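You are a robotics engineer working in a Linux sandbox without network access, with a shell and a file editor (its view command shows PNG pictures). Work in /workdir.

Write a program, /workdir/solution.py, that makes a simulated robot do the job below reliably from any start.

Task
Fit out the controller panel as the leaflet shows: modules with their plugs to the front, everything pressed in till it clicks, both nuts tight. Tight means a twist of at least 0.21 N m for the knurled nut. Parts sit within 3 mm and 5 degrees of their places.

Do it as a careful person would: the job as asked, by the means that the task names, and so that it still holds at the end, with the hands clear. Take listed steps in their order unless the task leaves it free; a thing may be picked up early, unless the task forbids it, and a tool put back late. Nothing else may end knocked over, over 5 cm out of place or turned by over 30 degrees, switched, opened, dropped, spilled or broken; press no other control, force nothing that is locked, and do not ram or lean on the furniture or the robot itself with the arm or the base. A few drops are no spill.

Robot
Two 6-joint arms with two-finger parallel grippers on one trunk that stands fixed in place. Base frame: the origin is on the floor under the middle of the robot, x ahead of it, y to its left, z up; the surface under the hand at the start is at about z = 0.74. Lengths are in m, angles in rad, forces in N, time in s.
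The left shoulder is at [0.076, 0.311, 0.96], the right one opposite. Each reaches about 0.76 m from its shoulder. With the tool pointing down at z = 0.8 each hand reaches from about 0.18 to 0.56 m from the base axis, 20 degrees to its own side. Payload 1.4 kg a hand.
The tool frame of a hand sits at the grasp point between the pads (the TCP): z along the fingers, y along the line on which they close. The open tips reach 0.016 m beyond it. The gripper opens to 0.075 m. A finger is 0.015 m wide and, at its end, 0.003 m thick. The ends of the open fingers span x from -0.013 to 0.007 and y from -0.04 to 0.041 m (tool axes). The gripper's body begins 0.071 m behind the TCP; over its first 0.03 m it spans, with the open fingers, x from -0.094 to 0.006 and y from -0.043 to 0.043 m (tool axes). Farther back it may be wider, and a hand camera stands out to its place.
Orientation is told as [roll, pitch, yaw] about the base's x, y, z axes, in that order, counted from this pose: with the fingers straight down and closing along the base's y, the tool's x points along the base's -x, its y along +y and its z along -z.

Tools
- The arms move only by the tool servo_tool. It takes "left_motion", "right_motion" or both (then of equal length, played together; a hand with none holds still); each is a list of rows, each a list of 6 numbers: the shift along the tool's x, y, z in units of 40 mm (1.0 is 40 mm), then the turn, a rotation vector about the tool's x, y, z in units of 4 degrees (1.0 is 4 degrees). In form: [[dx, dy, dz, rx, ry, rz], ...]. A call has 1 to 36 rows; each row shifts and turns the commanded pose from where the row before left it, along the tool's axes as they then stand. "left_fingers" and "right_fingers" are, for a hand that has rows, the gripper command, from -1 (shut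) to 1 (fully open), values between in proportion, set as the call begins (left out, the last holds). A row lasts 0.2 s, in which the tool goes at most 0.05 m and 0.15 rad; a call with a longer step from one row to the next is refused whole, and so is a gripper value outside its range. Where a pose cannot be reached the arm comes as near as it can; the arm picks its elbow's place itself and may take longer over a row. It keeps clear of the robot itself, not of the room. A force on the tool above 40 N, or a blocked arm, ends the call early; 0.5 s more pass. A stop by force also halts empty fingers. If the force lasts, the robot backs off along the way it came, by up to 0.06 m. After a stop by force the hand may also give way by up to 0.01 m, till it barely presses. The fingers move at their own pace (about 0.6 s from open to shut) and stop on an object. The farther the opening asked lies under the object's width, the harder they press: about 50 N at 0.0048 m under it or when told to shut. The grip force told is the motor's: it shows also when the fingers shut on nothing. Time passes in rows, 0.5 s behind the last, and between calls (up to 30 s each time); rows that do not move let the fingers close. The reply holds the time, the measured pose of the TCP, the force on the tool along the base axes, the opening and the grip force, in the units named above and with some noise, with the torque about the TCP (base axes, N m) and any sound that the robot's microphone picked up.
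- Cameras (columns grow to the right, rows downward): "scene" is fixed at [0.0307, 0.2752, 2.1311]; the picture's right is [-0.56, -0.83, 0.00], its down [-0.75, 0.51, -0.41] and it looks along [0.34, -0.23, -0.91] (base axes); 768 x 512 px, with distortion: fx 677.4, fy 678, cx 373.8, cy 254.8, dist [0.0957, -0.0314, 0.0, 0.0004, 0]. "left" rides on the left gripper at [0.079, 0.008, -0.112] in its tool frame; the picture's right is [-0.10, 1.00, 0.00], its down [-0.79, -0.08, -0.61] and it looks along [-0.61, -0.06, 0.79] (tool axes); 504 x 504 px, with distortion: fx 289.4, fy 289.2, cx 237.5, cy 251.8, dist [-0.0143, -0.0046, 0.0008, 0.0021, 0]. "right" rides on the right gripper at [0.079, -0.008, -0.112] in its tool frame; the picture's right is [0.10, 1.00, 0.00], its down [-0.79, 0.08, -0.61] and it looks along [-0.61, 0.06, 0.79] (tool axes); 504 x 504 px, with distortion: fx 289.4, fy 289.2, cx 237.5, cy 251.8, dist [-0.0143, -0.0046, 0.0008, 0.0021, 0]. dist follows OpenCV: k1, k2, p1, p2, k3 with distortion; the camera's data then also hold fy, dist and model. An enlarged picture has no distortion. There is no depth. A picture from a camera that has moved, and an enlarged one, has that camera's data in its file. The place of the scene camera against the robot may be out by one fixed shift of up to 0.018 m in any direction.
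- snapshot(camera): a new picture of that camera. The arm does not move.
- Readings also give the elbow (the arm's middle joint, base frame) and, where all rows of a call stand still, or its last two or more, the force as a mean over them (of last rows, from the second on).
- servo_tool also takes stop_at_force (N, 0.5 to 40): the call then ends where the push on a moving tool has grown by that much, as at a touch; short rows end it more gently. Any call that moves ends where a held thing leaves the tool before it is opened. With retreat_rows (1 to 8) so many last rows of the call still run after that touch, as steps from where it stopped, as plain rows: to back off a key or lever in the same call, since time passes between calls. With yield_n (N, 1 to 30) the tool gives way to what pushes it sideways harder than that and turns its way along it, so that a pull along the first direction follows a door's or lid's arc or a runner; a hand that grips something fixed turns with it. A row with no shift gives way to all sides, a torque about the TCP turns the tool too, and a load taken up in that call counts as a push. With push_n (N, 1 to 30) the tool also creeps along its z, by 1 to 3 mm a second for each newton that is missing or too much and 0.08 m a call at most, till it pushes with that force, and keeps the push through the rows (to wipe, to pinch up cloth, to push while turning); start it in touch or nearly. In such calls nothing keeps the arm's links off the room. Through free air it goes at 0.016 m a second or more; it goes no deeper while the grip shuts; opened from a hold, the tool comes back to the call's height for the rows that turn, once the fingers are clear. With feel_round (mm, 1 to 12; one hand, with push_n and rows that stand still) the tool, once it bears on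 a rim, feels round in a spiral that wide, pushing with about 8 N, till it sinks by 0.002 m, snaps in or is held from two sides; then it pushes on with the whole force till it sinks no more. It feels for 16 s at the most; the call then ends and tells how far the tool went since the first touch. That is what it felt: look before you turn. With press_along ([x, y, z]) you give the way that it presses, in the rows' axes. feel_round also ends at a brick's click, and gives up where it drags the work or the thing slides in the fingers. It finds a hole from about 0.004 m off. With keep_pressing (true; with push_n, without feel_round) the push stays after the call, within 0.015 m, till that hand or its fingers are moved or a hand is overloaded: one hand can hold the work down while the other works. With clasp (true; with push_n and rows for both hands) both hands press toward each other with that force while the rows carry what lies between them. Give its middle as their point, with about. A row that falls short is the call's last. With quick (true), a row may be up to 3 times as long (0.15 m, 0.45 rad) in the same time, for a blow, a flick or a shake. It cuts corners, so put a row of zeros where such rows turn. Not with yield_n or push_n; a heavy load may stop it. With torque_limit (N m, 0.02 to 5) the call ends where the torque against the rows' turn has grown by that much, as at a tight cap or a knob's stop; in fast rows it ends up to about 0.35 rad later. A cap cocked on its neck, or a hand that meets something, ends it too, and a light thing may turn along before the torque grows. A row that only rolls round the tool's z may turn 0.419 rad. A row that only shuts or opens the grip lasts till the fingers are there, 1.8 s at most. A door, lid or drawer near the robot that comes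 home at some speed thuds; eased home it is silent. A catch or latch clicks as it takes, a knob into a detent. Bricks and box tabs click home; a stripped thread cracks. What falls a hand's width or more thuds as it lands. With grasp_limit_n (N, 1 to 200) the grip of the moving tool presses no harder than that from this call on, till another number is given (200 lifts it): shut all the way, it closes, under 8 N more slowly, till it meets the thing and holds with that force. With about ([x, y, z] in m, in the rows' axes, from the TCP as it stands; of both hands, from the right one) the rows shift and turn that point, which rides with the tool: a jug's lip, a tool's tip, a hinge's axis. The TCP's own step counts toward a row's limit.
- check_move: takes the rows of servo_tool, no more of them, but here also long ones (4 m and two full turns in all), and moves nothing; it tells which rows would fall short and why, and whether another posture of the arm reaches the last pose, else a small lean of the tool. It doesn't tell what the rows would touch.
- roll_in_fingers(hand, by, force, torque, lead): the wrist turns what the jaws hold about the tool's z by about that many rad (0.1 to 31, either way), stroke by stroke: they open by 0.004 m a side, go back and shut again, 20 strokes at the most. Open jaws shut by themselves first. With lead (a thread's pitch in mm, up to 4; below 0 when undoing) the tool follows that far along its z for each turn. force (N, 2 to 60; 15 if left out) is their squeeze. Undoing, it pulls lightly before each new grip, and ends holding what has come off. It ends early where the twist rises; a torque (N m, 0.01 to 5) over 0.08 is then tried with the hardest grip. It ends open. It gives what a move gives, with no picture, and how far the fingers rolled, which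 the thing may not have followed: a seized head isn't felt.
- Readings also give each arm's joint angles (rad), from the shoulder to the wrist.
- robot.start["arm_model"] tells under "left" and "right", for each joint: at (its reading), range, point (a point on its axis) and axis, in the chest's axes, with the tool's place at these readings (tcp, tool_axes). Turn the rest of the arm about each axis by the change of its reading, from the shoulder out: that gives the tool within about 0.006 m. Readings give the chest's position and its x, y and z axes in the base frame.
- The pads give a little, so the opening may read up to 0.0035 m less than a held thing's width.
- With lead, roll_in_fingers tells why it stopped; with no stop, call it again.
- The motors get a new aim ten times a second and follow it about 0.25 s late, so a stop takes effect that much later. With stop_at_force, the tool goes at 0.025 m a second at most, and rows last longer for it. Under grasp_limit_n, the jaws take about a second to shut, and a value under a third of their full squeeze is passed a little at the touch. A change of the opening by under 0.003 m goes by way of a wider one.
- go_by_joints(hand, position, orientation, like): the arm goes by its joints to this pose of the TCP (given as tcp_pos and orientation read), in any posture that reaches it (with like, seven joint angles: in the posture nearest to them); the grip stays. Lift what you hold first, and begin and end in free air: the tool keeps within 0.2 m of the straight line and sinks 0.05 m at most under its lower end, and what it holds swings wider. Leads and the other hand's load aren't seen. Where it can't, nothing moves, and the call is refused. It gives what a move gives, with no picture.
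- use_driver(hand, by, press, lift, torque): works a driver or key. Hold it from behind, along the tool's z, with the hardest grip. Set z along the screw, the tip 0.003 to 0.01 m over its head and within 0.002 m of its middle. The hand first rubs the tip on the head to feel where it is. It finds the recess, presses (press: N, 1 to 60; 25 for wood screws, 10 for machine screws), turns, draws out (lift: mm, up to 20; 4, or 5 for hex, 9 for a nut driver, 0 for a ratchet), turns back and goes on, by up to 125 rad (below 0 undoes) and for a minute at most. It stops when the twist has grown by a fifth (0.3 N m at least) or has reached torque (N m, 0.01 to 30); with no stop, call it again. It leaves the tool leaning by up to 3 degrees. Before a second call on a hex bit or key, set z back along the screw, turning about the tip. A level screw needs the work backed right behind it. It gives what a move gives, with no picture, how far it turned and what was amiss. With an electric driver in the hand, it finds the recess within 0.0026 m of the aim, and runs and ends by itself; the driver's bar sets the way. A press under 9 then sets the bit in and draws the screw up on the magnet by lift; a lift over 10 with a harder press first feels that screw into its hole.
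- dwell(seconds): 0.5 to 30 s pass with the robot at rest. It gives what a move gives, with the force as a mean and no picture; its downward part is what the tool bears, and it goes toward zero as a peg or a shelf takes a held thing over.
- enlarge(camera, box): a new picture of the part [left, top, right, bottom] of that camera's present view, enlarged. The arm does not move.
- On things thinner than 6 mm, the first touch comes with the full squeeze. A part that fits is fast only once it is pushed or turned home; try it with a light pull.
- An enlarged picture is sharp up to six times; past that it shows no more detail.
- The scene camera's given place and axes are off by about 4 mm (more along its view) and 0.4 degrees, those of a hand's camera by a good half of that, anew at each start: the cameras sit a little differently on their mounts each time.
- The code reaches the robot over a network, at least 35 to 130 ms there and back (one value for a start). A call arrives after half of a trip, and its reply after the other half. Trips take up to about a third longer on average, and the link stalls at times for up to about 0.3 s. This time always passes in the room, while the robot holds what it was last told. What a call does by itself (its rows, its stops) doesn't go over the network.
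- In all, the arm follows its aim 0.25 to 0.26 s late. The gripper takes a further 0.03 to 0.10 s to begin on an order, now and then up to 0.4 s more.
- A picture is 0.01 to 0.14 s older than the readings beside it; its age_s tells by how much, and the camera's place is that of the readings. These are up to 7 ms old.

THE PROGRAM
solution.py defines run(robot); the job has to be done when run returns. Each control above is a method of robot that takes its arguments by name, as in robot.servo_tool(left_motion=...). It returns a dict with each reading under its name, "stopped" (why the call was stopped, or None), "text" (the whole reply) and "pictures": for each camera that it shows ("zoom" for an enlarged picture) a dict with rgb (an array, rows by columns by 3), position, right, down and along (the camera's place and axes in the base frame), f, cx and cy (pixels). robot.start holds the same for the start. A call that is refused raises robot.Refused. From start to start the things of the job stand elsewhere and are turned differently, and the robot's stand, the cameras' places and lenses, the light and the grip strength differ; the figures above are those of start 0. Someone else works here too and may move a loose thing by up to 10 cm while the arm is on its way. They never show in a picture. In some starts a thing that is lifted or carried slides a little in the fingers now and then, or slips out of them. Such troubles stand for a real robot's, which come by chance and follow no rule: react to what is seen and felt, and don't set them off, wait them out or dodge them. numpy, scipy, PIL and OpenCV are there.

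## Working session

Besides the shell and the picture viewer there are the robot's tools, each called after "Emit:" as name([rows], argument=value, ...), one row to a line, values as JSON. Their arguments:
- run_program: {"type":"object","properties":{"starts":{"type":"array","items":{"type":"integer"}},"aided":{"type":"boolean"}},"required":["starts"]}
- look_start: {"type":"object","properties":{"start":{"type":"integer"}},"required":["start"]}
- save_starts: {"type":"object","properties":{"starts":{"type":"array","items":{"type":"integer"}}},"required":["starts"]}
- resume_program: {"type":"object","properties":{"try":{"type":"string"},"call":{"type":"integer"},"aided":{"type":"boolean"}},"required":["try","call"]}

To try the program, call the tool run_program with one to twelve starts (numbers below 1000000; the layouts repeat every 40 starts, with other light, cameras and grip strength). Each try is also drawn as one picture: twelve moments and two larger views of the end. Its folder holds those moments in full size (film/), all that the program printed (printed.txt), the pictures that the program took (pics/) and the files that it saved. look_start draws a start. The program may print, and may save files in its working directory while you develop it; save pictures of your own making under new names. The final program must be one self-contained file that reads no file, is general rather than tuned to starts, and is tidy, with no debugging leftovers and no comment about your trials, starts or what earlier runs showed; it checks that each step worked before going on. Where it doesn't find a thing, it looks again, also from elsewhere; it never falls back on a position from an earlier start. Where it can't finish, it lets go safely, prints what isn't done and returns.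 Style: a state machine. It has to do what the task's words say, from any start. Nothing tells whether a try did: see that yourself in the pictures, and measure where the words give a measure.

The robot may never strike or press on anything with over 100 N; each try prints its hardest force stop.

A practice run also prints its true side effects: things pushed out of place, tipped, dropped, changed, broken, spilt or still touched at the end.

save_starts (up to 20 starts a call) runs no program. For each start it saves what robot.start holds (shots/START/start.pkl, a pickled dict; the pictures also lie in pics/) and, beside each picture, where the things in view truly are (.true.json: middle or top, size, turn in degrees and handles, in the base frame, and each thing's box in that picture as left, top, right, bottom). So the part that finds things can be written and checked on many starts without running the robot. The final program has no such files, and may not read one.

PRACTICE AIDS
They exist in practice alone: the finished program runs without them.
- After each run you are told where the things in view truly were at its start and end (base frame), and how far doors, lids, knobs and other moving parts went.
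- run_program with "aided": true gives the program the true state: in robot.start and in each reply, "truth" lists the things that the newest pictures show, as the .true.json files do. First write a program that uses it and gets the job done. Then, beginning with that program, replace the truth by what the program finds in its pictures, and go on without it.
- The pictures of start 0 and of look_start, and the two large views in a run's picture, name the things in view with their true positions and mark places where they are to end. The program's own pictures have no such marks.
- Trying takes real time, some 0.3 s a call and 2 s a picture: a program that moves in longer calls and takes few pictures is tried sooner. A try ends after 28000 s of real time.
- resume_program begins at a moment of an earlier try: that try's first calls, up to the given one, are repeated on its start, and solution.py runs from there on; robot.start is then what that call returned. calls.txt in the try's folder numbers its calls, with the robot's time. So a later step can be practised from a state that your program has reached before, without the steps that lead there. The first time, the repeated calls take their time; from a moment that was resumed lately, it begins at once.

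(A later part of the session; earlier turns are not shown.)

Emit:
run_program(starts=[125,132,137,122,123,126,130,135,138,139,121,128])

```text
start 125: the program ran to its end; ended at 58 s after 18 calls; force stops 0; side effects: none; picture: runs/023_start125/film.png
truly, at the start (base frame, m): hold-down bar middle [0.667, -0.256, 0.754], turned -87.0 degrees; power module middle [0.557, 0.247, 0.772], turned -106.0 degrees; processor module middle [0.659, 0.318, 0.772], turned -86.0 degrees; safety module middle [0.579, 0.42, 0.772], turned -51.0 degrees; input module middle [0.648, 0.234, 0.772], turned -93.0 degrees; output module middle [0.563, 0.309, 0.772], turned -99.0 degrees; terminal plug middle [0.48, 0.363, 0.754], turned -90.0 degrees; terminal plug middle [0.48, 0.287, 0.754], turned -90.0 degrees; terminal plug middle [0.48, 0.401, 0.754], turned -90.0 degrees; terminal plug middle [0.48, 0.325, 0.754], turned -90.0 degrees; terminal plug middle [0.48, 0.249, 0.754], turned -90.0 degrees; plug-in relay middle [0.455, -0.176, 0.76], turned -74.0 degrees; plug-in relay middle [0.418, -0.13, 0.76], turned -104.0 degrees; plug-in relay middle [0.44, -0.264, 0.76], turned -86.0 degrees; plug-in relay middle [0.393, -0.215, 0.76], turned -89.0 degrees; knurled nut middle [0.567, -0.349, 0.747], turned -93.0 degrees
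truly, at the end (base frame, m): hold-down bar middle [0.667, -0.256, 0.754], turned -87.0 degrees; power module middle [0.557, 0.247, 0.772], turned -106.0 degrees; processor module middle [0.659, 0.318, 0.772], turned -86.0 degrees; safety module middle [0.579, 0.42, 0.772], turned -51.0 degrees; input module middle [0.648, 0.234, 0.772], turned -93.0 degrees; output module middle [0.563, 0.309, 0.772], turned -99.0 degrees; terminal plug middle [0.48, 0.363, 0.754], turned -90.0 degrees; terminal plug middle [0.48, 0.287, 0.754], turned -90.0 degrees; terminal plug middle [0.48, 0.401, 0.754], turned -90.0 degrees; terminal plug middle [0.48, 0.325, 0.754], turned -90.0 degrees; terminal plug middle [0.48, 0.249, 0.754], turned -90.0 degrees; plug-in relay middle [0.44, -0.264, 0.76], turned -86.0 degrees; plug-in relay middle [0.393, -0.215, 0.76], turned -89.0 degrees; blade fuse middle [0.565, -0.187, 0.759], turned -90.0 degrees; knurled nut middle [0.567, -0.349, 0.747], turned -93.0 degrees; knurled nut middle [0.614, -0.295, 0.747], turned -57.0 degrees
Not done: grey module, white module, yellow module, blue module, red module, grey plug, white plug, yellow plug, blue plug, red plug, orange relay, teal relay, teal relay, orange relay, yellow fuse, green fuse, red fuse, tin bar, brass nut, brass nut

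start 132: the program ran to its end; ended at 1334 s after 765 calls; force stops 0; side effects: none; picture: runs/023_start132/film.png
truly, at the start (base frame, m): hold-down bar middle [0.67, -0.152, 0.751], turned -111.0 degrees; power module middle [0.547, 0.236, 0.772], turned -107.0 degrees; processor module middle [0.731, 0.318, 0.772], turned -107.0 degrees; safety module middle [0.637, 0.38, 0.772], turned -94.0 degrees; input module middle [0.703, 0.252, 0.772], turned -84.0 degrees; output module middle [0.626, 0.22, 0.772], turned -92.0 degrees; terminal plug middle [0.48, 0.363, 0.754], turned -90.0 degrees; terminal plug middle [0.48, 0.287, 0.754], turned -90.0 degrees; terminal plug middle [0.48, 0.401, 0.754], turned -90.0 degrees; terminal plug middle [0.48, 0.325, 0.754], turned -90.0 degrees; terminal plug middle [0.48, 0.249, 0.754], turned -90.0 degrees; plug-in relay middle [0.437, -0.136, 0.76], turned -130.0 degrees; plug-in relay middle [0.499, -0.224, 0.76], turned -79.0 degrees; plug-in relay middle [0.373, -0.238, 0.76], turned -102.0 degrees; plug-in relay middle [0.492, -0.361, 0.76], turned -83.0 degrees; blade fuse middle [0.565, -0.225, 0.759], turned -90.0 degrees
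truly, at the end (base frame, m): hold-down bar middle [0.527, 0.08, 0.798], turned -90.0 degrees; power module middle [0.617, 0.092, 0.779], turned -90.0 degrees; processor module middle [0.617, 0.061, 0.779], turned -90.0 degrees; safety module middle [0.617, 0.03, 0.779], turned -90.0 degrees; input module middle [0.617, -0.001, 0.779], turned -91.0 degrees; output module middle [0.617, -0.033, 0.779], turned -90.0 degrees; terminal plug middle [0.604, 0.093, 0.816], turned -91.0 degrees; terminal plug middle [0.605, 0.062, 0.816], turned -91.0 degrees; terminal plug middle [0.605, 0.031, 0.816], turned -90.0 degrees; terminal plug middle [0.605, 0.0, 0.817], turned -90.0 degrees; terminal plug middle [0.604, -0.033, 0.817], turned -90.0 degrees; plug-in relay middle [0.527, 0.126, 0.774], turned -90.0 degrees; plug-in relay middle [0.527, 0.066, 0.775], turned 90.0 degrees; plug-in relay middle [0.527, 0.036, 0.775], turned -90.0 degrees; plug-in relay middle [0.527, 0.096, 0.775], turned -90.0 degrees; blade fuse middle [0.527, -0.042, 0.767], turned -90.0 degrees
A nut stands a twist that reads 0.58 N m.
A nut stands a twist that reads 0.59 N m.
The panel is fitted out.

start 137: the program ran to its end; ended at 1486 s after 855 calls; force stops 0; side effects: none; picture: runs/023_start137/film.png
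truly, at the start (base frame, m): hold-down bar middle [0.692, -0.277, 0.749], turned -101.0 degrees; power module middle [0.574, 0.262, 0.772], turned -84.0 degrees; processor module middle [0.658, 0.337, 0.772], turned -91.0 degrees; safety module middle [0.668, 0.404, 0.772], turned -114.0 degrees; input module middle [0.654, 0.287, 0.772], turned -97.0 degrees; output module middle [0.546, 0.331, 0.772], turned -79.0 degrees; terminal plug middle [0.48, 0.363, 0.754], turned -90.0 degrees; terminal plug middle [0.48, 0.287, 0.754], turned -90.0 degrees; terminal plug middle [0.48, 0.401, 0.754], turned -90.0 degrees; terminal plug middle [0.48, 0.325, 0.754], turned -90.0 degrees; terminal plug middle [0.48, 0.249, 0.754], turned -90.0 degrees; plug-in relay middle [0.426, -0.102, 0.76], turned -68.0 degrees; plug-in relay middle [0.481, -0.234, 0.76], turned -66.0 degrees; plug-in relay middle [0.449, -0.172, 0.76], turned -53.0 degrees; plug-in relay middle [0.353, -0.233, 0.76], turned -49.0 degrees; blade fuse middle [0.565, -0.225, 0.759], turned -90.0 degrees
truly, at the end (base frame, m): hold-down bar middle [0.527, 0.08, 0.798], turned -90.0 degrees; power module middle [0.617, 0.092, 0.779], turned -90.0 degrees; processor module middle [0.617, 0.061, 0.779], turned -90.0 degrees; safety module middle [0.617, 0.03, 0.779], turned -90.0 degrees; input module middle [0.617, -0.001, 0.779], turned -90.0 degrees; output module middle [0.617, -0.032, 0.779], turned -90.0 degrees; terminal plug middle [0.605, 0.092, 0.816], turned -91.0 degrees; terminal plug middle [0.606, 0.061, 0.816], turned -90.0 degrees; terminal plug middle [0.605, 0.03, 0.816], turned -90.0 degrees; terminal plug middle [0.605, -0.001, 0.817], turned -90.0 degrees; terminal plug middle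 [0.605, -0.032, 0.816], turned -89.0 degrees; plug-in relay middle [0.527, 0.126, 0.775], turned -90.0 degrees; plug-in relay middle [0.527, 0.066, 0.774], turned 90.0 degrees; plug-in relay middle [0.527, 0.036, 0.774], turned 90.0 degrees; plug-in relay middle [0.527, 0.096, 0.775], turned 90.0 degrees; blade fuse middle [0.527, -0.042, 0.767], turned -90.0 degrees
screw: stopped in row 12 (left hand): the held thing left the tool; the commanded pose is now the measured one
screw: stopped in row 6 (left hand): the held thing left the tool; the commanded pose is now the measured one
screw: stopped in row 19 (left hand): the held thing left the tool; the commanded pose is now the measured one
A nut stands a twist that reads 0.48 N m.
A nut stands a twist that reads 0.56 N m.
The panel is fitted out.

start 122: the program ran to its end; ended at 1492 s after 823 calls; force stops 0; side effects: none; picture: runs/023_start122/film.png
truly, at the start (base frame, m): hold-down bar middle [0.669, -0.234, 0.754], turned -87.0 degrees; processor module middle [0.744, 0.321, 0.772], turned -55.0 degrees; safety module middle [0.582, 0.425, 0.772], turned -124.0 degrees; input module middle [0.653, 0.306, 0.772], turned -99.0 degrees; output module middle [0.566, 0.333, 0.772], turned -100.0 degrees; terminal plug middle [0.48, 0.363, 0.754], turned -90.0 degrees; terminal plug middle [0.48, 0.287, 0.754], turned -90.0 degrees; terminal plug middle [0.48, 0.401, 0.754], turned -90.0 degrees; terminal plug middle [0.48, 0.325, 0.754], turned -90.0 degrees; plug-in relay middle [0.386, -0.144, 0.76], turned -97.0 degrees; plug-in relay middle [0.498, -0.247, 0.76], turned -85.0 degrees; plug-in relay middle [0.486, -0.295, 0.76], turned -64.0 degrees; plug-in relay middle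 [0.371, -0.24, 0.76], turned -54.0 degrees; blade fuse middle [0.565, -0.225, 0.759], turned -90.0 degrees; blade fuse middle [0.565, -0.263, 0.759], turned -90.0 degrees; blade fuse middle [0.565, -0.187, 0.759], turned -90.0 degrees
truly, at the end (base frame, m): hold-down bar middle [0.527, 0.082, 0.798], turned -91.0 degrees; power module middle [0.617, 0.092, 0.779], turned -90.0 degrees; processor module middle [0.617, 0.061, 0.779], turned -90.0 degrees; safety module middle [0.617, 0.03, 0.779], turned -90.0 degrees; input module middle [0.617, -0.001, 0.779], turned -90.0 degrees; output module middle [0.617, -0.032, 0.779], turned -90.0 degrees; terminal plug middle [0.605, 0.093, 0.816], turned -91.0 degrees; terminal plug middle [0.605, 0.061, 0.816], turned -89.0 degrees; terminal plug middle [0.605, 0.031, 0.816], turned -90.0 degrees; terminal plug middle [0.605, -0.001, 0.816], turned -90.0 degrees; terminal plug middle [0.605, -0.032, 0.816], turned -89.0 degrees; plug-in relay middle [0.527, 0.126, 0.775], turned -91.0 degrees; plug-in relay middle [0.527, 0.066, 0.775], turned 90.0 degrees; plug-in relay middle [0.527, 0.036, 0.774], turned 90.0 degrees; plug-in relay middle [0.527, 0.096, 0.775], turned 90.0 degrees; blade fuse middle [0.527, -0.042, 0.767], turned -90.0 degrees
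A nut stands a twist that reads 0.64 N m.
A nut stands a twist that reads 0.55 N m.
The panel is fitted out.

start 123: the program ran to its end; ended at 1604 s after 869 calls; force stops 2, the hardest at 40 N; side effects: none; picture: runs/023_start123/film.png
truly, at the start (base frame, m): hold-down bar middle [0.678, -0.272, 0.754], turned -79.0 degrees; power module middle [0.587, 0.26, 0.772], turned -81.0 degrees; processor module middle [0.763, 0.285, 0.772], turned -108.0 degrees; safety module middle [0.645, 0.348, 0.772], turned -90.0 degrees; input module middle [0.679, 0.294, 0.772], turned -73.0 degrees; output module middle [0.558, 0.344, 0.772], turned -89.0 degrees; terminal plug middle [0.48, 0.363, 0.754], turned -90.0 degrees; terminal plug middle [0.48, 0.287, 0.754], turned -90.0 degrees; terminal plug middle [0.48, 0.401, 0.754], turned -90.0 degrees; terminal plug middle [0.48, 0.325, 0.754], turned -90.0 degrees; plug-in relay middle [0.447, -0.119, 0.76], turned -132.0 degrees; plug-in relay middle [0.414, -0.23, 0.76], turned -100.0 degrees; plug-in relay middle [0.493, -0.257, 0.76], turned -119.0 degrees; plug-in relay middle [0.491, -0.367, 0.76], turned -49.0 degrees; blade fuse middle [0.565, -0.225, 0.759], turned -90.0 degrees; blade fuse middle [0.565, -0.263, 0.759], turned -90.0 degrees
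truly, at the end (base frame, m): hold-down bar middle [0.526, 0.08, 0.798], turned -90.0 degrees; power module middle [0.617, 0.092, 0.779], turned -90.0 degrees; processor module middle [0.617, 0.061, 0.779], turned -90.0 degrees; safety module middle [0.617, 0.03, 0.779], turned -90.0 degrees; input module middle [0.617, -0.001, 0.779], turned -90.0 degrees; output module middle [0.617, -0.032, 0.779], turned -89.0 degrees; terminal plug middle [0.605, 0.092, 0.816], turned -91.0 degrees; terminal plug middle [0.605, 0.061, 0.816], turned -90.0 degrees; terminal plug middle [0.605, 0.031, 0.816], turned -90.0 degrees; terminal plug middle [0.605, -0.001, 0.816], turned -89.0 degrees; terminal plug middle [0.604, -0.033, 0.817], turned -89.0 degrees; plug-in relay middle [0.527, 0.126, 0.774], turned -90.0 degrees; plug-in relay middle [0.527, 0.096, 0.775], turned -90.0 degrees; plug-in relay middle [0.527, 0.036, 0.774], turned -89.0 degrees; plug-in relay middle [0.527, 0.066, 0.774], turned 91.0 degrees; blade fuse middle [0.527, -0.042, 0.767], turned -90.0 degrees
push: stopped in row 6 (left hand): the force on the tool passed its limit at 40 N (the readings are from after the stop); the commanded pose is now the measured one
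pick: stopped in row 4 (right hand): the force on the tool passed its limit at 40 N (the readings are from after the stop); the commanded pose is now the measured one
screw: stopped in row 15 (left hand): the held thing left the tool; the commanded pose is now the measured one
A nut stands a twist that reads 0.63 N m.
A nut stands a twist that reads 0.60 N m.
The panel is fitted out.

start 126: the program ran to its end; ended at 1389 s after 772 calls; force stops 0; side effects: none; picture: runs/023_start126/film.png
truly, at the start (base frame, m): hold-down bar middle [0.643, -0.232, 0.754], turned -91.0 degrees; power module middle [0.559, 0.252, 0.772], turned -83.0 degrees; processor module middle [0.68, 0.372, 0.772], turned -87.0 degrees; safety module middle [0.574, 0.392, 0.772], turned -82.0 degrees; input module middle [0.687, 0.291, 0.772], turned -82.0 degrees; output module middle [0.586, 0.326, 0.772], turned -79.0 degrees; terminal plug middle [0.48, 0.363, 0.754], turned -90.0 degrees; terminal plug middle [0.48, 0.287, 0.754], turned -90.0 degrees; terminal plug middle [0.48, 0.401, 0.754], turned -90.0 degrees; terminal plug middle [0.48, 0.325, 0.754], turned -90.0 degrees; terminal plug middle [0.48, 0.249, 0.754], turned -90.0 degrees; plug-in relay middle [0.367, -0.109, 0.76], turned -88.0 degrees; plug-in relay middle [0.517, -0.166, 0.76], turned -79.0 degrees; plug-in relay middle [0.479, -0.241, 0.76], turned -89.0 degrees; plug-in relay middle [0.473, -0.347, 0.76], turned -92.0 degrees; blade fuse middle [0.565, -0.225, 0.759], turned -90.0 degrees
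truly, at the end (base frame, m): hold-down bar middle [0.527, 0.081, 0.798], turned -90.0 degrees; power module middle [0.617, 0.092, 0.779], turned -90.0 degrees; processor module middle [0.617, 0.061, 0.779], turned -90.0 degrees; safety module middle [0.617, 0.03, 0.779], turned -90.0 degrees; input module middle [0.617, -0.001, 0.779], turned -90.0 degrees; output module middle [0.617, -0.032, 0.779], turned -89.0 degrees; terminal plug middle [0.605, 0.092, 0.816], turned -90.0 degrees; terminal plug middle [0.605, 0.061, 0.816], turned -89.0 degrees; terminal plug middle [0.605, 0.03, 0.816], turned -89.0 degrees; terminal plug middle [0.605, -0.001, 0.816], turned -88.0 degrees; terminal plug middle [0.605, -0.032, 0.817], turned -89.0 degrees; plug-in relay middle [0.527, 0.126, 0.774], turned -90.0 degrees; plug-in relay middle [0.527, 0.096, 0.775], turned -90.0 degrees; plug-in relay middle [0.527, 0.035, 0.775], turned -89.0 degrees; plug-in relay middle [0.527, 0.066, 0.775], turned 90.0 degrees; blade fuse middle [0.527, -0.042, 0.767], turned -90.0 degrees
A nut stands a twist that reads 0.55 N m.
A nut stands a twist that reads 0.73 N m.
The panel is fitted out.

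start 130: the program ran to its end; ended at 1477 s after 845 calls; force stops 1, the hardest at 40 N; side effects: none; picture: runs/023_start130/film.png
truly, at the start (base frame, m): hold-down bar middle [0.697, -0.254, 0.749], turned -83.0 degrees; power module middle [0.55, 0.241, 0.772], turned -108.0 degrees; processor module middle [0.69, 0.374, 0.772], turned -77.0 degrees; safety module middle [0.564, 0.387, 0.772], turned -82.0 degrees; input module middle [0.69, 0.257, 0.772], turned -69.0 degrees; output module middle [0.539, 0.323, 0.772], turned -111.0 degrees; terminal plug middle [0.48, 0.363, 0.754], turned -90.0 degrees; terminal plug middle [0.48, 0.287, 0.754], turned -90.0 degrees; terminal plug middle [0.48, 0.401, 0.754], turned -90.0 degrees; terminal plug middle [0.48, 0.325, 0.754], turned -90.0 degrees; terminal plug middle [0.48, 0.249, 0.754], turned -90.0 degrees; plug-in relay middle [0.427, -0.157, 0.76], turned -90.0 degrees; plug-in relay middle [0.387, -0.112, 0.76], turned -77.0 degrees; plug-in relay middle [0.413, -0.295, 0.76], turned -79.0 degrees; plug-in relay middle [0.46, -0.331, 0.76], turned -96.0 degrees; blade fuse middle [0.565, -0.225, 0.759], turned -90.0 degrees
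truly, at the end (base frame, m): hold-down bar middle [0.526, 0.081, 0.798], turned -90.0 degrees; power module middle [0.617, 0.092, 0.779], turned -90.0 degrees; processor module middle [0.617, 0.061, 0.779], turned -90.0 degrees; safety module middle [0.617, 0.03, 0.779], turned -90.0 degrees; input module middle [0.617, -0.001, 0.779], turned -90.0 degrees; output module middle [0.617, -0.032, 0.779], turned -91.0 degrees; terminal plug middle [0.605, 0.092, 0.816], turned -90.0 degrees; terminal plug middle [0.605, 0.061, 0.816], turned -90.0 degrees; terminal plug middle [0.605, 0.03, 0.816], turned -90.0 degrees; terminal plug middle [0.605, -0.001, 0.816], turned -89.0 degrees; terminal plug middle [0.604, -0.032, 0.817], turned -89.0 degrees; plug-in relay middle [0.527, 0.035, 0.774], turned -89.0 degrees; plug-in relay middle [0.527, 0.096, 0.775], turned -89.0 degrees; plug-in relay middle [0.527, 0.126, 0.775], turned -91.0 degrees; plug-in relay middle [0.527, 0.066, 0.775], turned -89.0 degrees; blade fuse middle [0.527, -0.042, 0.767], turned -90.0 degrees
drag: stopped in row 6 (right hand): the force on the tool passed its limit at 40 N (the readings are from after the stop); the commanded pose is now the measured one
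A nut stands a twist that reads 0.69 N m.
A nut stands a twist that reads 0.67 N m.
The panel is fitted out.

start 135: the program ran to its end; ended at 1363 s after 752 calls; force stops 0; side effects: none; picture: runs/023_start135/film.png
truly, at the start (base frame, m): hold-down bar middle [0.66, -0.249, 0.754], turned -90.0 degrees; power module middle [0.56, 0.255, 0.772], turned -76.0 degrees; processor module middle [0.649, 0.323, 0.772], turned -113.0 degrees; safety module middle [0.636, 0.406, 0.772], turned -112.0 degrees; input module middle [0.66, 0.249, 0.772], turned -99.0 degrees; output module middle [0.564, 0.331, 0.772], turned -99.0 degrees; terminal plug middle [0.48, 0.363, 0.754], turned -90.0 degrees; terminal plug middle [0.48, 0.287, 0.754], turned -90.0 degrees; terminal plug middle [0.48, 0.401, 0.754], turned -90.0 degrees; terminal plug middle [0.48, 0.325, 0.754], turned -90.0 degrees; terminal plug middle [0.48, 0.249, 0.754], turned -90.0 degrees; plug-in relay middle [0.433, -0.129, 0.76], turned -69.0 degrees; plug-in relay middle [0.378, -0.213, 0.76], turned -65.0 degrees; plug-in relay middle [0.485, -0.221, 0.76], turned -105.0 degrees; plug-in relay middle [0.62, -0.376, 0.76], turned -46.0 degrees; blade fuse middle [0.565, -0.225, 0.759], turned -90.0 degrees
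truly, at the end (base frame, m): hold-down bar middle [0.527, 0.08, 0.798], turned -90.0 degrees; power module middle [0.617, 0.092, 0.779], turned -90.0 degrees; processor module middle [0.617, 0.061, 0.779], turned -90.0 degrees; safety module middle [0.617, 0.03, 0.779], turned -90.0 degrees; input module middle [0.617, -0.001, 0.779], turned -90.0 degrees; output module middle [0.617, -0.032, 0.779], turned -90.0 degrees; terminal plug middle [0.605, 0.093, 0.816], turned -91.0 degrees; terminal plug middle [0.605, 0.061, 0.816], turned -91.0 degrees; terminal plug middle [0.605, 0.03, 0.816], turned -90.0 degrees; terminal plug middle [0.604, -0.001, 0.816], turned -90.0 degrees; terminal plug middle [0.604, -0.032, 0.817], turned -89.0 degrees; plug-in relay middle [0.527, 0.036, 0.775], turned 90.0 degrees; plug-in relay middle [0.527, 0.065, 0.774], turned 90.0 degrees; plug-in relay middle [0.527, 0.126, 0.775], turned -90.0 degrees; plug-in relay middle [0.527, 0.095, 0.774], turned 90.0 degrees; blade fuse middle [0.527, -0.042, 0.767], turned -90.0 degrees
A nut stands a twist that reads 0.57 N m.
A nut stands a twist that reads 0.59 N m.
The panel is fitted out.

start 138: the program ran to its end; ended at 1389 s after 802 calls; force stops 1, the hardest at 40 N; side effects: none; picture: runs/023_start138/film.png
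truly, at the start (base frame, m): hold-down bar middle [0.712, -0.25, 0.744], turned -99.0 degrees; power module middle [0.556, 0.237, 0.772], turned -98.0 degrees; processor module middle [0.669, 0.319, 0.772], turned -90.0 degrees; safety module middle [0.572, 0.404, 0.772], turned -116.0 degrees; input module middle [0.638, 0.243, 0.772], turned -95.0 degrees; output module middle [0.589, 0.345, 0.772], turned -88.0 degrees; terminal plug middle [0.48, 0.363, 0.754], turned -90.0 degrees; terminal plug middle [0.48, 0.287, 0.754], turned -90.0 degrees; terminal plug middle [0.48, 0.401, 0.754], turned -90.0 degrees; terminal plug middle [0.48, 0.325, 0.754], turned -90.0 degrees; terminal plug middle [0.48, 0.249, 0.754], turned -90.0 degrees; plug-in relay middle [0.446, -0.067, 0.76], turned -87.0 degrees; plug-in relay middle [0.476, -0.165, 0.76], turned -60.0 degrees; plug-in relay middle [0.415, -0.234, 0.76], turned -80.0 degrees; plug-in relay middle [0.5, -0.333, 0.76], turned -98.0 degrees; blade fuse middle [0.565, -0.225, 0.759], turned -90.0 degrees
truly, at the end (base frame, m): hold-down bar middle [0.526, 0.081, 0.798], turned -90.0 degrees; power module middle [0.617, 0.092, 0.779], turned -90.0 degrees; processor module middle [0.617, 0.061, 0.779], turned -90.0 degrees; safety module middle [0.617, 0.03, 0.779], turned -90.0 degrees; input module middle [0.617, -0.001, 0.779], turned -91.0 degrees; output module middle [0.617, -0.032, 0.779], turned -90.0 degrees; terminal plug middle [0.605, 0.093, 0.816], turned -92.0 degrees; terminal plug middle [0.605, 0.062, 0.816], turned -91.0 degrees; terminal plug middle [0.605, 0.03, 0.816], turned -91.0 degrees; terminal plug middle [0.605, -0.001, 0.817], turned -90.0 degrees; terminal plug middle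 [0.604, -0.032, 0.817], turned -89.0 degrees; plug-in relay middle [0.527, 0.126, 0.774], turned -89.0 degrees; plug-in relay middle [0.527, 0.096, 0.775], turned 90.0 degrees; plug-in relay middle [0.527, 0.036, 0.775], turned -89.0 degrees; plug-in relay middle [0.527, 0.066, 0.774], turned -89.0 degrees; blade fuse middle [0.527, -0.042, 0.767], turned -90.0 degrees
drag: stopped in row 16 (right hand): the force on the tool passed its limit at 40 N (the readings are from after the stop); the commanded pose is now the measured one
screw: stopped in row 21 (left hand): the held thing left the tool; the commanded pose is now the measured one
A nut stands a twist that reads 0.61 N m.
A nut stands a twist that reads 0.57 N m.
The panel is fitted out.

start 139: the program ran to its end; ended at 1578 s after 844 calls; force stops 0; side effects: none; picture: runs/023_start139/film.png
truly, at the start (base frame, m): hold-down bar middle [0.708, -0.222, 0.744], turned -94.0 degrees; power module middle [0.551, 0.241, 0.772], turned -89.0 degrees; processor module middle [0.653, 0.38, 0.772], turned -97.0 degrees; safety module middle [0.694, 0.311, 0.772], turned -72.0 degrees; input module middle [0.657, 0.248, 0.772], turned -68.0 degrees; output module middle [0.592, 0.32, 0.772], turned -92.0 degrees; terminal plug middle [0.48, 0.363, 0.754], turned -90.0 degrees; terminal plug middle [0.48, 0.287, 0.754], turned -90.0 degrees; terminal plug middle [0.48, 0.401, 0.754], turned -90.0 degrees; terminal plug middle [0.48, 0.325, 0.754], turned -90.0 degrees; terminal plug middle [0.48, 0.249, 0.754], turned -90.0 degrees; plug-in relay middle [0.465, -0.209, 0.76], turned -131.0 degrees; plug-in relay middle [0.408, -0.284, 0.76], turned -109.0 degrees; plug-in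 relay middle [0.396, -0.332, 0.76], turned -84.0 degrees; blade fuse middle [0.565, -0.225, 0.759], turned -90.0 degrees; blade fuse middle [0.565, -0.263, 0.759], turned -90.0 degrees
truly, at the end (base frame, m): hold-down bar middle [0.526, 0.08, 0.798], turned -90.0 degrees; power module middle [0.617, 0.092, 0.779], turned -90.0 degrees; processor module middle [0.617, 0.061, 0.779], turned -90.0 degrees; safety module middle [0.617, 0.03, 0.779], turned -90.0 degrees; input module middle [0.617, -0.001, 0.779], turned -91.0 degrees; output module middle [0.616, -0.032, 0.78], turned -90.0 degrees; terminal plug middle [0.605, 0.092, 0.816], turned -90.0 degrees; terminal plug middle [0.605, 0.061, 0.816], turned -90.0 degrees; terminal plug middle [0.605, 0.03, 0.816], turned -91.0 degrees; terminal plug middle [0.605, -0.001, 0.816], turned -91.0 degrees; terminal plug middle [0.603, -0.033, 0.817], turned -90.0 degrees; plug-in relay middle [0.527, 0.126, 0.774], turned -91.0 degrees; plug-in relay middle [0.527, 0.096, 0.774], turned -90.0 degrees; plug-in relay middle [0.527, 0.036, 0.775], turned -89.0 degrees; plug-in relay middle [0.527, 0.066, 0.775], turned -91.0 degrees; blade fuse middle [0.527, -0.042, 0.767], turned -90.0 degrees
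screw: stopped in row 22 (left hand): the held thing left the tool; the commanded pose is now the measured one
A nut stands a twist that reads 0.58 N m.
A nut stands a twist that reads 0.56 N m.
The panel is fitted out.

start 121: the program ran to its end; ended at 1339 s after 775 calls; force stops 0; side effects: none; picture: runs/023_start121/film.png
truly, at the start (base frame, m): hold-down bar middle [0.671, -0.246, 0.751], turned -128.0 degrees; power module middle [0.563, 0.234, 0.772], turned -113.0 degrees; processor module middle [0.645, 0.38, 0.772], turned -77.0 degrees; safety module middle [0.564, 0.386, 0.772], turned -81.0 degrees; input module middle [0.665, 0.291, 0.772], turned -71.0 degrees; output module middle [0.672, 0.228, 0.772], turned -113.0 degrees; terminal plug middle [0.48, 0.363, 0.754], turned -90.0 degrees; terminal plug middle [0.48, 0.287, 0.754], turned -90.0 degrees; terminal plug middle [0.48, 0.401, 0.754], turned -90.0 degrees; terminal plug middle [0.48, 0.325, 0.754], turned -90.0 degrees; terminal plug middle [0.48, 0.249, 0.754], turned -90.0 degrees; plug-in relay middle [0.458, -0.147, 0.76], turned -67.0 degrees; plug-in relay middle [0.361, -0.141, 0.76], turned -77.0 degrees; plug-in relay middle [0.43, -0.321, 0.76], turned -114.0 degrees; plug-in relay middle [0.508, -0.332, 0.76], turned -48.0 degrees; blade fuse middle [0.565, -0.225, 0.759], turned -90.0 degrees
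truly, at the end (base frame, m): hold-down bar middle [0.526, 0.08, 0.798], turned -90.0 degrees; power module middle [0.617, 0.092, 0.779], turned -90.0 degrees; processor module middle [0.617, 0.061, 0.779], turned -90.0 degrees; safety module middle [0.617, 0.031, 0.779], turned -90.0 degrees; input module middle [0.617, -0.001, 0.779], turned -90.0 degrees; output module middle [0.617, -0.032, 0.779], turned -89.0 degrees; terminal plug middle [0.605, 0.092, 0.816], turned -90.0 degrees; terminal plug middle [0.605, 0.061, 0.816], turned -90.0 degrees; terminal plug middle [0.605, 0.032, 0.817], turned -90.0 degrees; terminal plug middle [0.605, -0.001, 0.816], turned -91.0 degrees; terminal plug middle [0.604, -0.032, 0.817], turned -89.0 degrees; plug-in relay middle [0.527, 0.126, 0.774], turned -90.0 degrees; plug-in relay middle [0.527, 0.096, 0.774], turned -90.0 degrees; plug-in relay middle [0.527, 0.036, 0.774], turned -90.0 degrees; plug-in relay middle [0.527, 0.066, 0.774], turned 90.0 degrees; blade fuse middle [0.527, -0.042, 0.767], turned -90.0 degrees
A nut stands a twist that reads 0.56 N m.
screw: out of reach
A nut stands a twist that reads 0.59 N m.
The panel is fitted out.

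start 128: the program ran to its end; ended at 1423 s after 783 calls; force stops 0; side effects: none; picture: runs/023_start128/film.png
truly, at the start (base frame, m): hold-down bar middle [0.676, -0.254, 0.754], turned -97.0 degrees; power module middle [0.586, 0.238, 0.772], turned -76.0 degrees; processor module middle [0.723, 0.335, 0.772], turned -113.0 degrees; safety module middle [0.615, 0.371, 0.772], turned -105.0 degrees; input module middle [0.693, 0.248, 0.772], turned -77.0 degrees; output module middle [0.559, 0.313, 0.772], turned -102.0 degrees; terminal plug middle [0.48, 0.363, 0.754], turned -90.0 degrees; terminal plug middle [0.48, 0.287, 0.754], turned -90.0 degrees; terminal plug middle [0.48, 0.401, 0.754], turned -90.0 degrees; terminal plug middle [0.48, 0.325, 0.754], turned -90.0 degrees; terminal plug middle [0.48, 0.249, 0.754], turned -90.0 degrees; plug-in relay middle [0.388, -0.125, 0.76], turned -109.0 degrees; plug-in relay middle [0.481, -0.169, 0.76], turned -110.0 degrees; plug-in relay middle [0.427, -0.309, 0.76], turned -86.0 degrees; plug-in relay middle [0.351, -0.306, 0.76], turned -52.0 degrees; blade fuse middle [0.565, -0.225, 0.759], turned -90.0 degrees
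truly, at the end (base frame, m): hold-down bar middle [0.527, 0.08, 0.798], turned -90.0 degrees; power module middle [0.617, 0.093, 0.779], turned -90.0 degrees; processor module middle [0.617, 0.061, 0.779], turned -90.0 degrees; safety module middle [0.617, 0.03, 0.779], turned -91.0 degrees; input module middle [0.617, -0.001, 0.779], turned -91.0 degrees; output module middle [0.617, -0.032, 0.779], turned -91.0 degrees; terminal plug middle [0.605, 0.094, 0.816], turned -92.0 degrees; terminal plug middle [0.605, 0.061, 0.816], turned -91.0 degrees; terminal plug middle [0.605, 0.031, 0.816], turned -91.0 degrees; terminal plug middle [0.605, -0.001, 0.816], turned -90.0 degrees; terminal plug middle [0.604, -0.032, 0.817], turned -91.0 degrees; plug-in relay middle [0.527, 0.126, 0.774], turned -90.0 degrees; plug-in relay middle [0.527, 0.066, 0.775], turned -90.0 degrees; plug-in relay middle [0.527, 0.036, 0.774], turned 90.0 degrees; plug-in relay middle [0.527, 0.096, 0.775], turned 90.0 degrees; blade fuse middle [0.527, -0.042, 0.767], turned -90.0 degrees
A nut stands a twist that reads 0.60 N m.
screw: stopped in row 18 (left hand): the held thing left the tool; the commanded pose is now the measured one
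A nut stands a twist that reads 0.65 N m.
The panel is fitted out.
```

```bash
cd /workdir && cat runs/023_start125/log.txt | cut -c1-250 && ls runs/023_start125/pics | head -40
```

```text
[0 0s] == survey 
[7 6s]    search panel 0.37
[7 6s]     panel None | plug rack None | fuse rack None | rest None | grey module None | white module None | yellow module None | blue module None | red module None | grey plug None | white plug None | yellow plug None | blue plug None | red plug Non
[7 6s]     cpu 12s
[7 6s] == survey_by_hand 
[9 22s]    search panel 0.32
[11 30s]    search panel 0.12
[14 42s]    search panel 0.21
[16 49s]    search panel 0.09
[16 49s]     cpu 18s
[16 49s] == finish 
000_left.json
000_left.png
000_right.json
000_right.png
000_scene.json
000_scene.png
004_scene.json
004_scene.png
005_zoom.json
005_zoom.png
006_zoom.json
006_zoom.png
007_zoom.json
007_zoom.png
008_zoom.json
008_zoom.png
011_left.json
011_left.png
014_left.json
014_left.png
018_right.json
018_right.png
021_right.json
021_right.png
```

```bash
cd /workdir && cat src/f_find.py
```

```text
# ---------------------------------------------------------------- searching the table

WORK_AREA = np.array([[0.17, -0.62], [0.92, 0.62]])
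MAT_HUE = 165.0
HUES = {"red": (1, 15), "orange": (26, 10), "yellow": (49, 14), "green": (128, 20), "teal": (186, 11),
        "blue": (221, 20), "mat": (MAT_HUE, 12)}
TINTS = ["dark", "pale", *HUES]


def tints(rgb, mat_hue=MAT_HUE, mat_level=110.0):
    """How much each pixel looks like each tint, judged against the mat's hue and brightness."""
    hue, vivid, value = np.moveaxis(cv2.cvtColor(np.asarray(rgb, np.float32), cv2.COLOR_RGB2HSV), -1, 0)
    hue = hue - (mat_hue - MAT_HUE) * ramp(np.abs(hue - mat_hue), 60, 30)
    level = value / mat_level
    vivid = ramp(vivid, 0.3, 0.45) * ramp(level, 0.15, 0.3)
    maps = [(1 - vivid) * ramp(level, 0.95, 0.65), (1 - vivid) * ramp(level, 0.5, 0.75)]
    maps += [vivid / (1 + (wrapped(hue - middle, 360) / width) ** 6) for middle, width in HUES.values()]
    return np.array(maps, np.float32)


@functools.lru_cache(maxsize=None)
def tint_of(colour):
    return int(tints([[colour]]).argmax())


class Overview(Picture):
    """Pictures taken from one spot, redrawn as one view straight down on the work area, out to so many eye heights."""

    def __init__(self, pictures, radius=1.3, pixel=0.8 * MM):
        eye = pictures[0].eye
        columns, rows = ((WORK_AREA[1] - WORK_AREA[0]) / pixel).astype(int)[::-1]
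        cy, cx = (WORK_AREA[1] - eye[:2]) / pixel
        super().__init__({"rgb": np.zeros((rows, columns, 3)), "position": eye, "right": (0, -1, 0), "down": (-1, 0, 0),
                          "along": (0, 0, -1), "f": (eye[2] - TABLE_Z) / pixel, "cx": cx, "cy": cy})
        self.cell = 2 * pixel
        grid = np.mgrid[:rows, :columns].transpose(1, 2, 0)
        points = np.dstack([WORK_AREA[1] - grid * pixel, np.full((rows, columns), TABLE_Z)]).astype(np.float32)
        steep = np.linalg.norm(points[..., :2] - eye[:2], axis=-1) < radius * (eye[2] - TABLE_Z)
        shown = np.zeros((rows, columns), bool)
        for picture in pictures:
            pixels = picture.project(points)
            inside = picture.inside(pixels, 1) & steep
            colours = picture.sample(pixels[inside])
            both = shown[inside]
            self.rgb[inside] = colours * (self.rgb[inside][both].mean() / colours[both].mean() if both.any() else 1)
            shown |= inside
        small = cv2.resize(self.rgb, (columns // 2, rows // 2), interpolation=cv2.INTER_AREA)
        hue, vivid, value = np.moveaxis(cv2.cvtColor(small, cv2.COLOR_RGB2HSV), -1, 0)
        mat = (vivid > 0.4) & (np.abs(hue - MAT_HUE) < 22) & (value > 20)
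        if not mat.any():
            mat = value > 0
        near = cv2.GaussianBlur(np.dstack([value * mat, mat]).astype(np.float32), (0, 0), 30)
        level = (near[..., 0] + 0.02 * np.median(value[mat])) / (near[..., 1] + 0.02)
        self.tints = tints(small, np.median(hue[mat]), level) * shown[:rows // 2 * 2:2, :columns // 2 * 2:2]

    def lightness(self, shape, pose):
        """How bright the top of a shape's first solid is."""
        corners = apply(pose, shape.solids[0][2])
        top = corners[np.argsort(-corners[:, 2])[:4]]
        points = (top.mean(0) + np.linspace(0.3, 0.85, 4)[:, None, None] * (top - top.mean(0))).reshape(-1, 3)
        return np.median(self.sample(self.project(points)).mean(1))

    def cells(self, points):
        """Where the points lie in the maps of the tints."""
        return self.project(points) / 2 - 0.25

    def point_at(self, cell, height):
        ray = self.rays(2 * np.asarray(cell, float) + 0.5)[0]
        return self.eye + ray * (TABLE_Z + height - self.eye[2]) / ray[2]

    def draw(self, bodies, corner=(0, 0), size=None):
        """The tint that the shapes would show in each cell, or -1."""
        drawing = np.full(self.tints.shape[1:] if size is None else size[::-1], -1, np.int8)
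        solids = [(apply(pose, solid[2]), paint) for shape, pose in bodies
                  for solid, paint in zip(shape.solids, shape.paints) if paint is not None]
        for points, paint in sorted(solids, key=lambda solid: solid[0][:, 2].max()):
            hull = cv2.convexHull(np.round((self.cells(points).clip(-2000, 2000) - corner) * 8).astype(np.int32))
            cv2.fillConvexPoly(drawing, hull, tint_of(paint), cv2.LINE_8, 3)
        return drawing


def resting_poses(thing, upset):
    """The ways in which a thing can lie on the table, as poses around the spot under its first solid.
    One that was upset may also stand on its head, and a nut on its rim."""
    attitudes = [((0, 0, 0), thing.kind.period if thing.loose else 2 * np.pi)]
    if thing.loose and thing.kind is BAR:
        attitudes += [((31 * DEG, 0, 0), 2 * np.pi), ((np.pi / 2, 0, 0), np.pi)]
    elif thing.loose and thing.kind is NUT:
        attitudes += [((0, -np.pi / 2, 0), 2 * np.pi), ((np.pi, 0, 0), 0)] * upset
    elif thing.loose:
        attitudes += [((np.pi / 2, 0, 0), 2 * np.pi), ((0, np.pi / 2, 0), 2 * np.pi)] + [((np.pi, 0, 0), np.pi)] * upset
    step = min(20 * DEG, 14 * MM / np.linalg.norm(thing.shape.corners[:, :2], axis=1).max())
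    poses = []
    for rotvec, period in attitudes:
        middle = turn(rotvec) @ thing.shape.solids[0][2].mean(0)
        lying = frame(-np.r_[middle[:2], (thing.shape.corners @ turn(rotvec).T)[:, 2].min()], turn(rotvec))
        poses += [yawed(yaw) @ lying for yaw in np.linspace(0, period, max(1, round(period / step)), endpoint=False)]
    return poses


def likely_poses(view, thing, known, upset):
    """Blob by blob, the poses at which the thing would best explain the colours that no known thing explains.
    Pale sheets of paper, and what is drawn on them, count for less."""
    shape = thing.shape
    own = [tint_of(paint) for paint in shape.paints if paint is not None]
    explained = view.draw([(other.shape, other.pose) for other in known])
    pale = TINTS.index("pale")
    free = {tint: view.tints[tint] * (1 - cv2.dilate((explained == tint).astype(np.uint8), np.ones((3, 3))))
            for tint in [*own, pale]}
    sheets = cv2.morphologyEx(np.uint8(ndimage.binary_fill_holes(free[pale] > 0.4)), cv2.MORPH_OPEN, np.ones((40, 40)))
    sheets = np.float32(cv2.dilate(sheets, np.ones((7, 7)))) * thing.loose
    free = {tint: free[tint] * (1 - sheets * (1 if tint == pale else 0.4 * upset)) for tint in own}
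    width = np.median(np.ptp(shape.solids[0][2], axis=0)) / view.cell
    main = next(iter(free.values()))
    blobs = cv2.GaussianBlur(main, (0, 0), 0.3 * width) - cv2.GaussianBlur(main, (0, 0), 0.8 * width)
    peaks = np.argwhere((blobs == ndimage.maximum_filter(blobs, int(width))) & (blobs > 0.06))
    border = int(4 * np.ptp(shape.corners, axis=0).max() / view.cell) + 20
    free = {tint: np.pad(values, border) for tint, values in free.items()}
    for peak in sorted(peaks, key=lambda peak: -blobs[tuple(peak)])[:16]:
        found = []
        for resting in resting_poses(thing, upset):
            height = apply(resting, shape.solids[0][2])[:, 2].mean()
            spot = view.point_at(peak[::-1], height)
            pose = frame((*spot[:2], TABLE_Z)) @ resting
            cells = view.cells(apply(pose, shape.corners))
            corner, size = cells.min(0).astype(int) - 4, np.ptp(cells, axis=0).astype(int) + 10
            leeway = size.max() // 2 - 4
            if size.max() + leeway > border:
                continue
            (left, top), (right, bottom) = corner - leeway + border, corner + size + leeway + border
            stamp = view.draw([(shape, pose)], corner, size)
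            ring = cv2.dilate((stamp >= 0).astype(np.uint8), np.ones((7, 7))) > (stamp >= 0)
            score = sum(cv2.matchTemplate(values[top:bottom, left:right],
                                          np.float32((stamp == tint) / (stamp >= 0).sum() - 0.8 * ring / ring.sum()),
                                          cv2.TM_CCORR) for tint, values in free.items())
            _, fill, _, slide = cv2.minMaxLoc(score)
            found.append((fill, frame(view.point_at(peak[::-1] + slide - leeway, height) - spot) @ pose))
        yield [entry for entry in sorted(found, key=lambda entry: -entry[0])[:12 if upset else 4] if entry[0] > 0.25]


def bar_support(pose, rests):
    """The bar lies on the table, flat or on edge, or on both blocks of its rest or on one, or it leans on them."""
    axes, tilt = yawed(yaw_of(pose))[:3, :3], tilt_of(pose)
    line = apply(pose, np.outer(np.linspace(-88, 88, 60), (MM, 0, 0)))
    near = not rests
    for rest in rests:
        line = apply(inv(rest.pose), line)
        borne = np.array([rest.shape.top_under(point) > 5 * MM for point in line])
        if borne[:28].any() and borne[32:].any() and tilt < 0.1:
            return 10 * MM, doubt_of((10, 8, 1), (3, 1, 6), axes), 1.0
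        near = (np.abs(line[:, :2]) < (35 * MM, 60 * MM)).all(1).any()
    if 0.1 < tilt < 1.2:
        return 0.0, doubt_of((10, 8, 1), (2, 1, 6), axes), 1.0 if near else 0.8
    if tilt < 0.1 and near:
        return 5 * MM, doubt_of((10, 8, 5), (2, 3, 6), axes), 1.0
    return 0.0, doubt_of((10, 8, 0.5), (1, 0.5, 6), axes), 1.0


def support(thing, pose, known):
    """How far a resting pose has to be lifted onto what lies under it, the doubt about it then, and its odds."""
    if not thing.loose:
        return 0.0, doubt_of((8, 8, 0.3), (0.2, 0.2, 6)), 1.0
    if thing.kind is BAR:
        return bar_support(pose, [other for other in known if other.name == "rest"])
    middle = apply(pose, thing.shape.corners.mean(0))
    for other in known:
        top = other.shape.top_under(apply(inv(other.pose), middle))
        if not other.loose and top > 0:
            own_rack = other.name == f"{thing.kind.name} rack"
            if own_rack and tilt_of(pose) < 0.1:
                return top - thing.kind.foot * MM, doubt_of((8, 8, 0.5), (0.7, 0.7, 8)), 1.0
            return top, doubt_of((8, 8, 5), (12, 12, 12)), 0.7 if own_rack else 0.87
    return 0.0, doubt_of((8, 8, 0.5), (0.7, 0.7, 12)), 1.0


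def tipped_poses(view, thing, pose):
    """A pose tipped in all directions, as of a part that leans on something and shows in the same spot."""
    middle = apply(pose, thing.shape.solids[0][2].mean(0))
    ray = view.eye - middle
    for heading, angle in itertools.product(range(0, 360, 45), (17, 36)):
        tipped = nudged(pose, np.r_[0, 0, 0, turned_about(UP, heading * DEG, np.array([angle * DEG, 0, 0]))], middle)
        yield frame(ray / ray[2] * (TABLE_Z + 2 * MM - apply(tipped, thing.shape.corners)[:, 2].min())) @ tipped


def search(view, thing, known, upset=False):
    """Looks for a thing all over a view; gives the best fit, with its score lowered where colours don't fit.
    One that may have been upset is tried in rarer poses too, unless a usual one fits well."""
    def attempt(pose, doubt, odds, reaches=(7, 4, 3)):
        fit = fit_pose([view], thing.shape, pose, doubt, others, reaches)
        fit.score *= odds
        fits.append((fit, odds))
        fits.sort(key=lambda entry: -entry[0].score)

    def attempt_resting(rare):
        for poses in likely_poses(view, thing, known, rare):
            for fill, pose in poses:
                height, doubt, odds = support(thing, pose, known)
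                ray = view.eye - pose[:3, 3]
                odds *= min(1.0, 0.4 + fill) * (0.8 + 0.2 * fill) * (0.92 if rare else 1)
                attempt(frame(ray * height / ray[2]) @ pose, doubt, odds)
            if fits[0][0].score > 0.85:
                break

    others = [(other.shape, other.pose, -0.5 * MM) for other in known]
    fits = [(Fit(None), 0)]
    attempt_resting(False)
    if upset and fits[0][0].score < 0.7:
        attempt_resting(True)
    if upset and fits[0][0].score < 0.7 and thing.kind is not BAR:
        for fit, odds in fits[:6]:
            for pose in tipped_poses(view, thing, fit.pose) if fit.score > 0.25 else ():
                attempt(pose, doubt_of((8, 8, 5), 12), 0.85 * odds, (14, 9, 5, 3))
    return fits[0][0]
```

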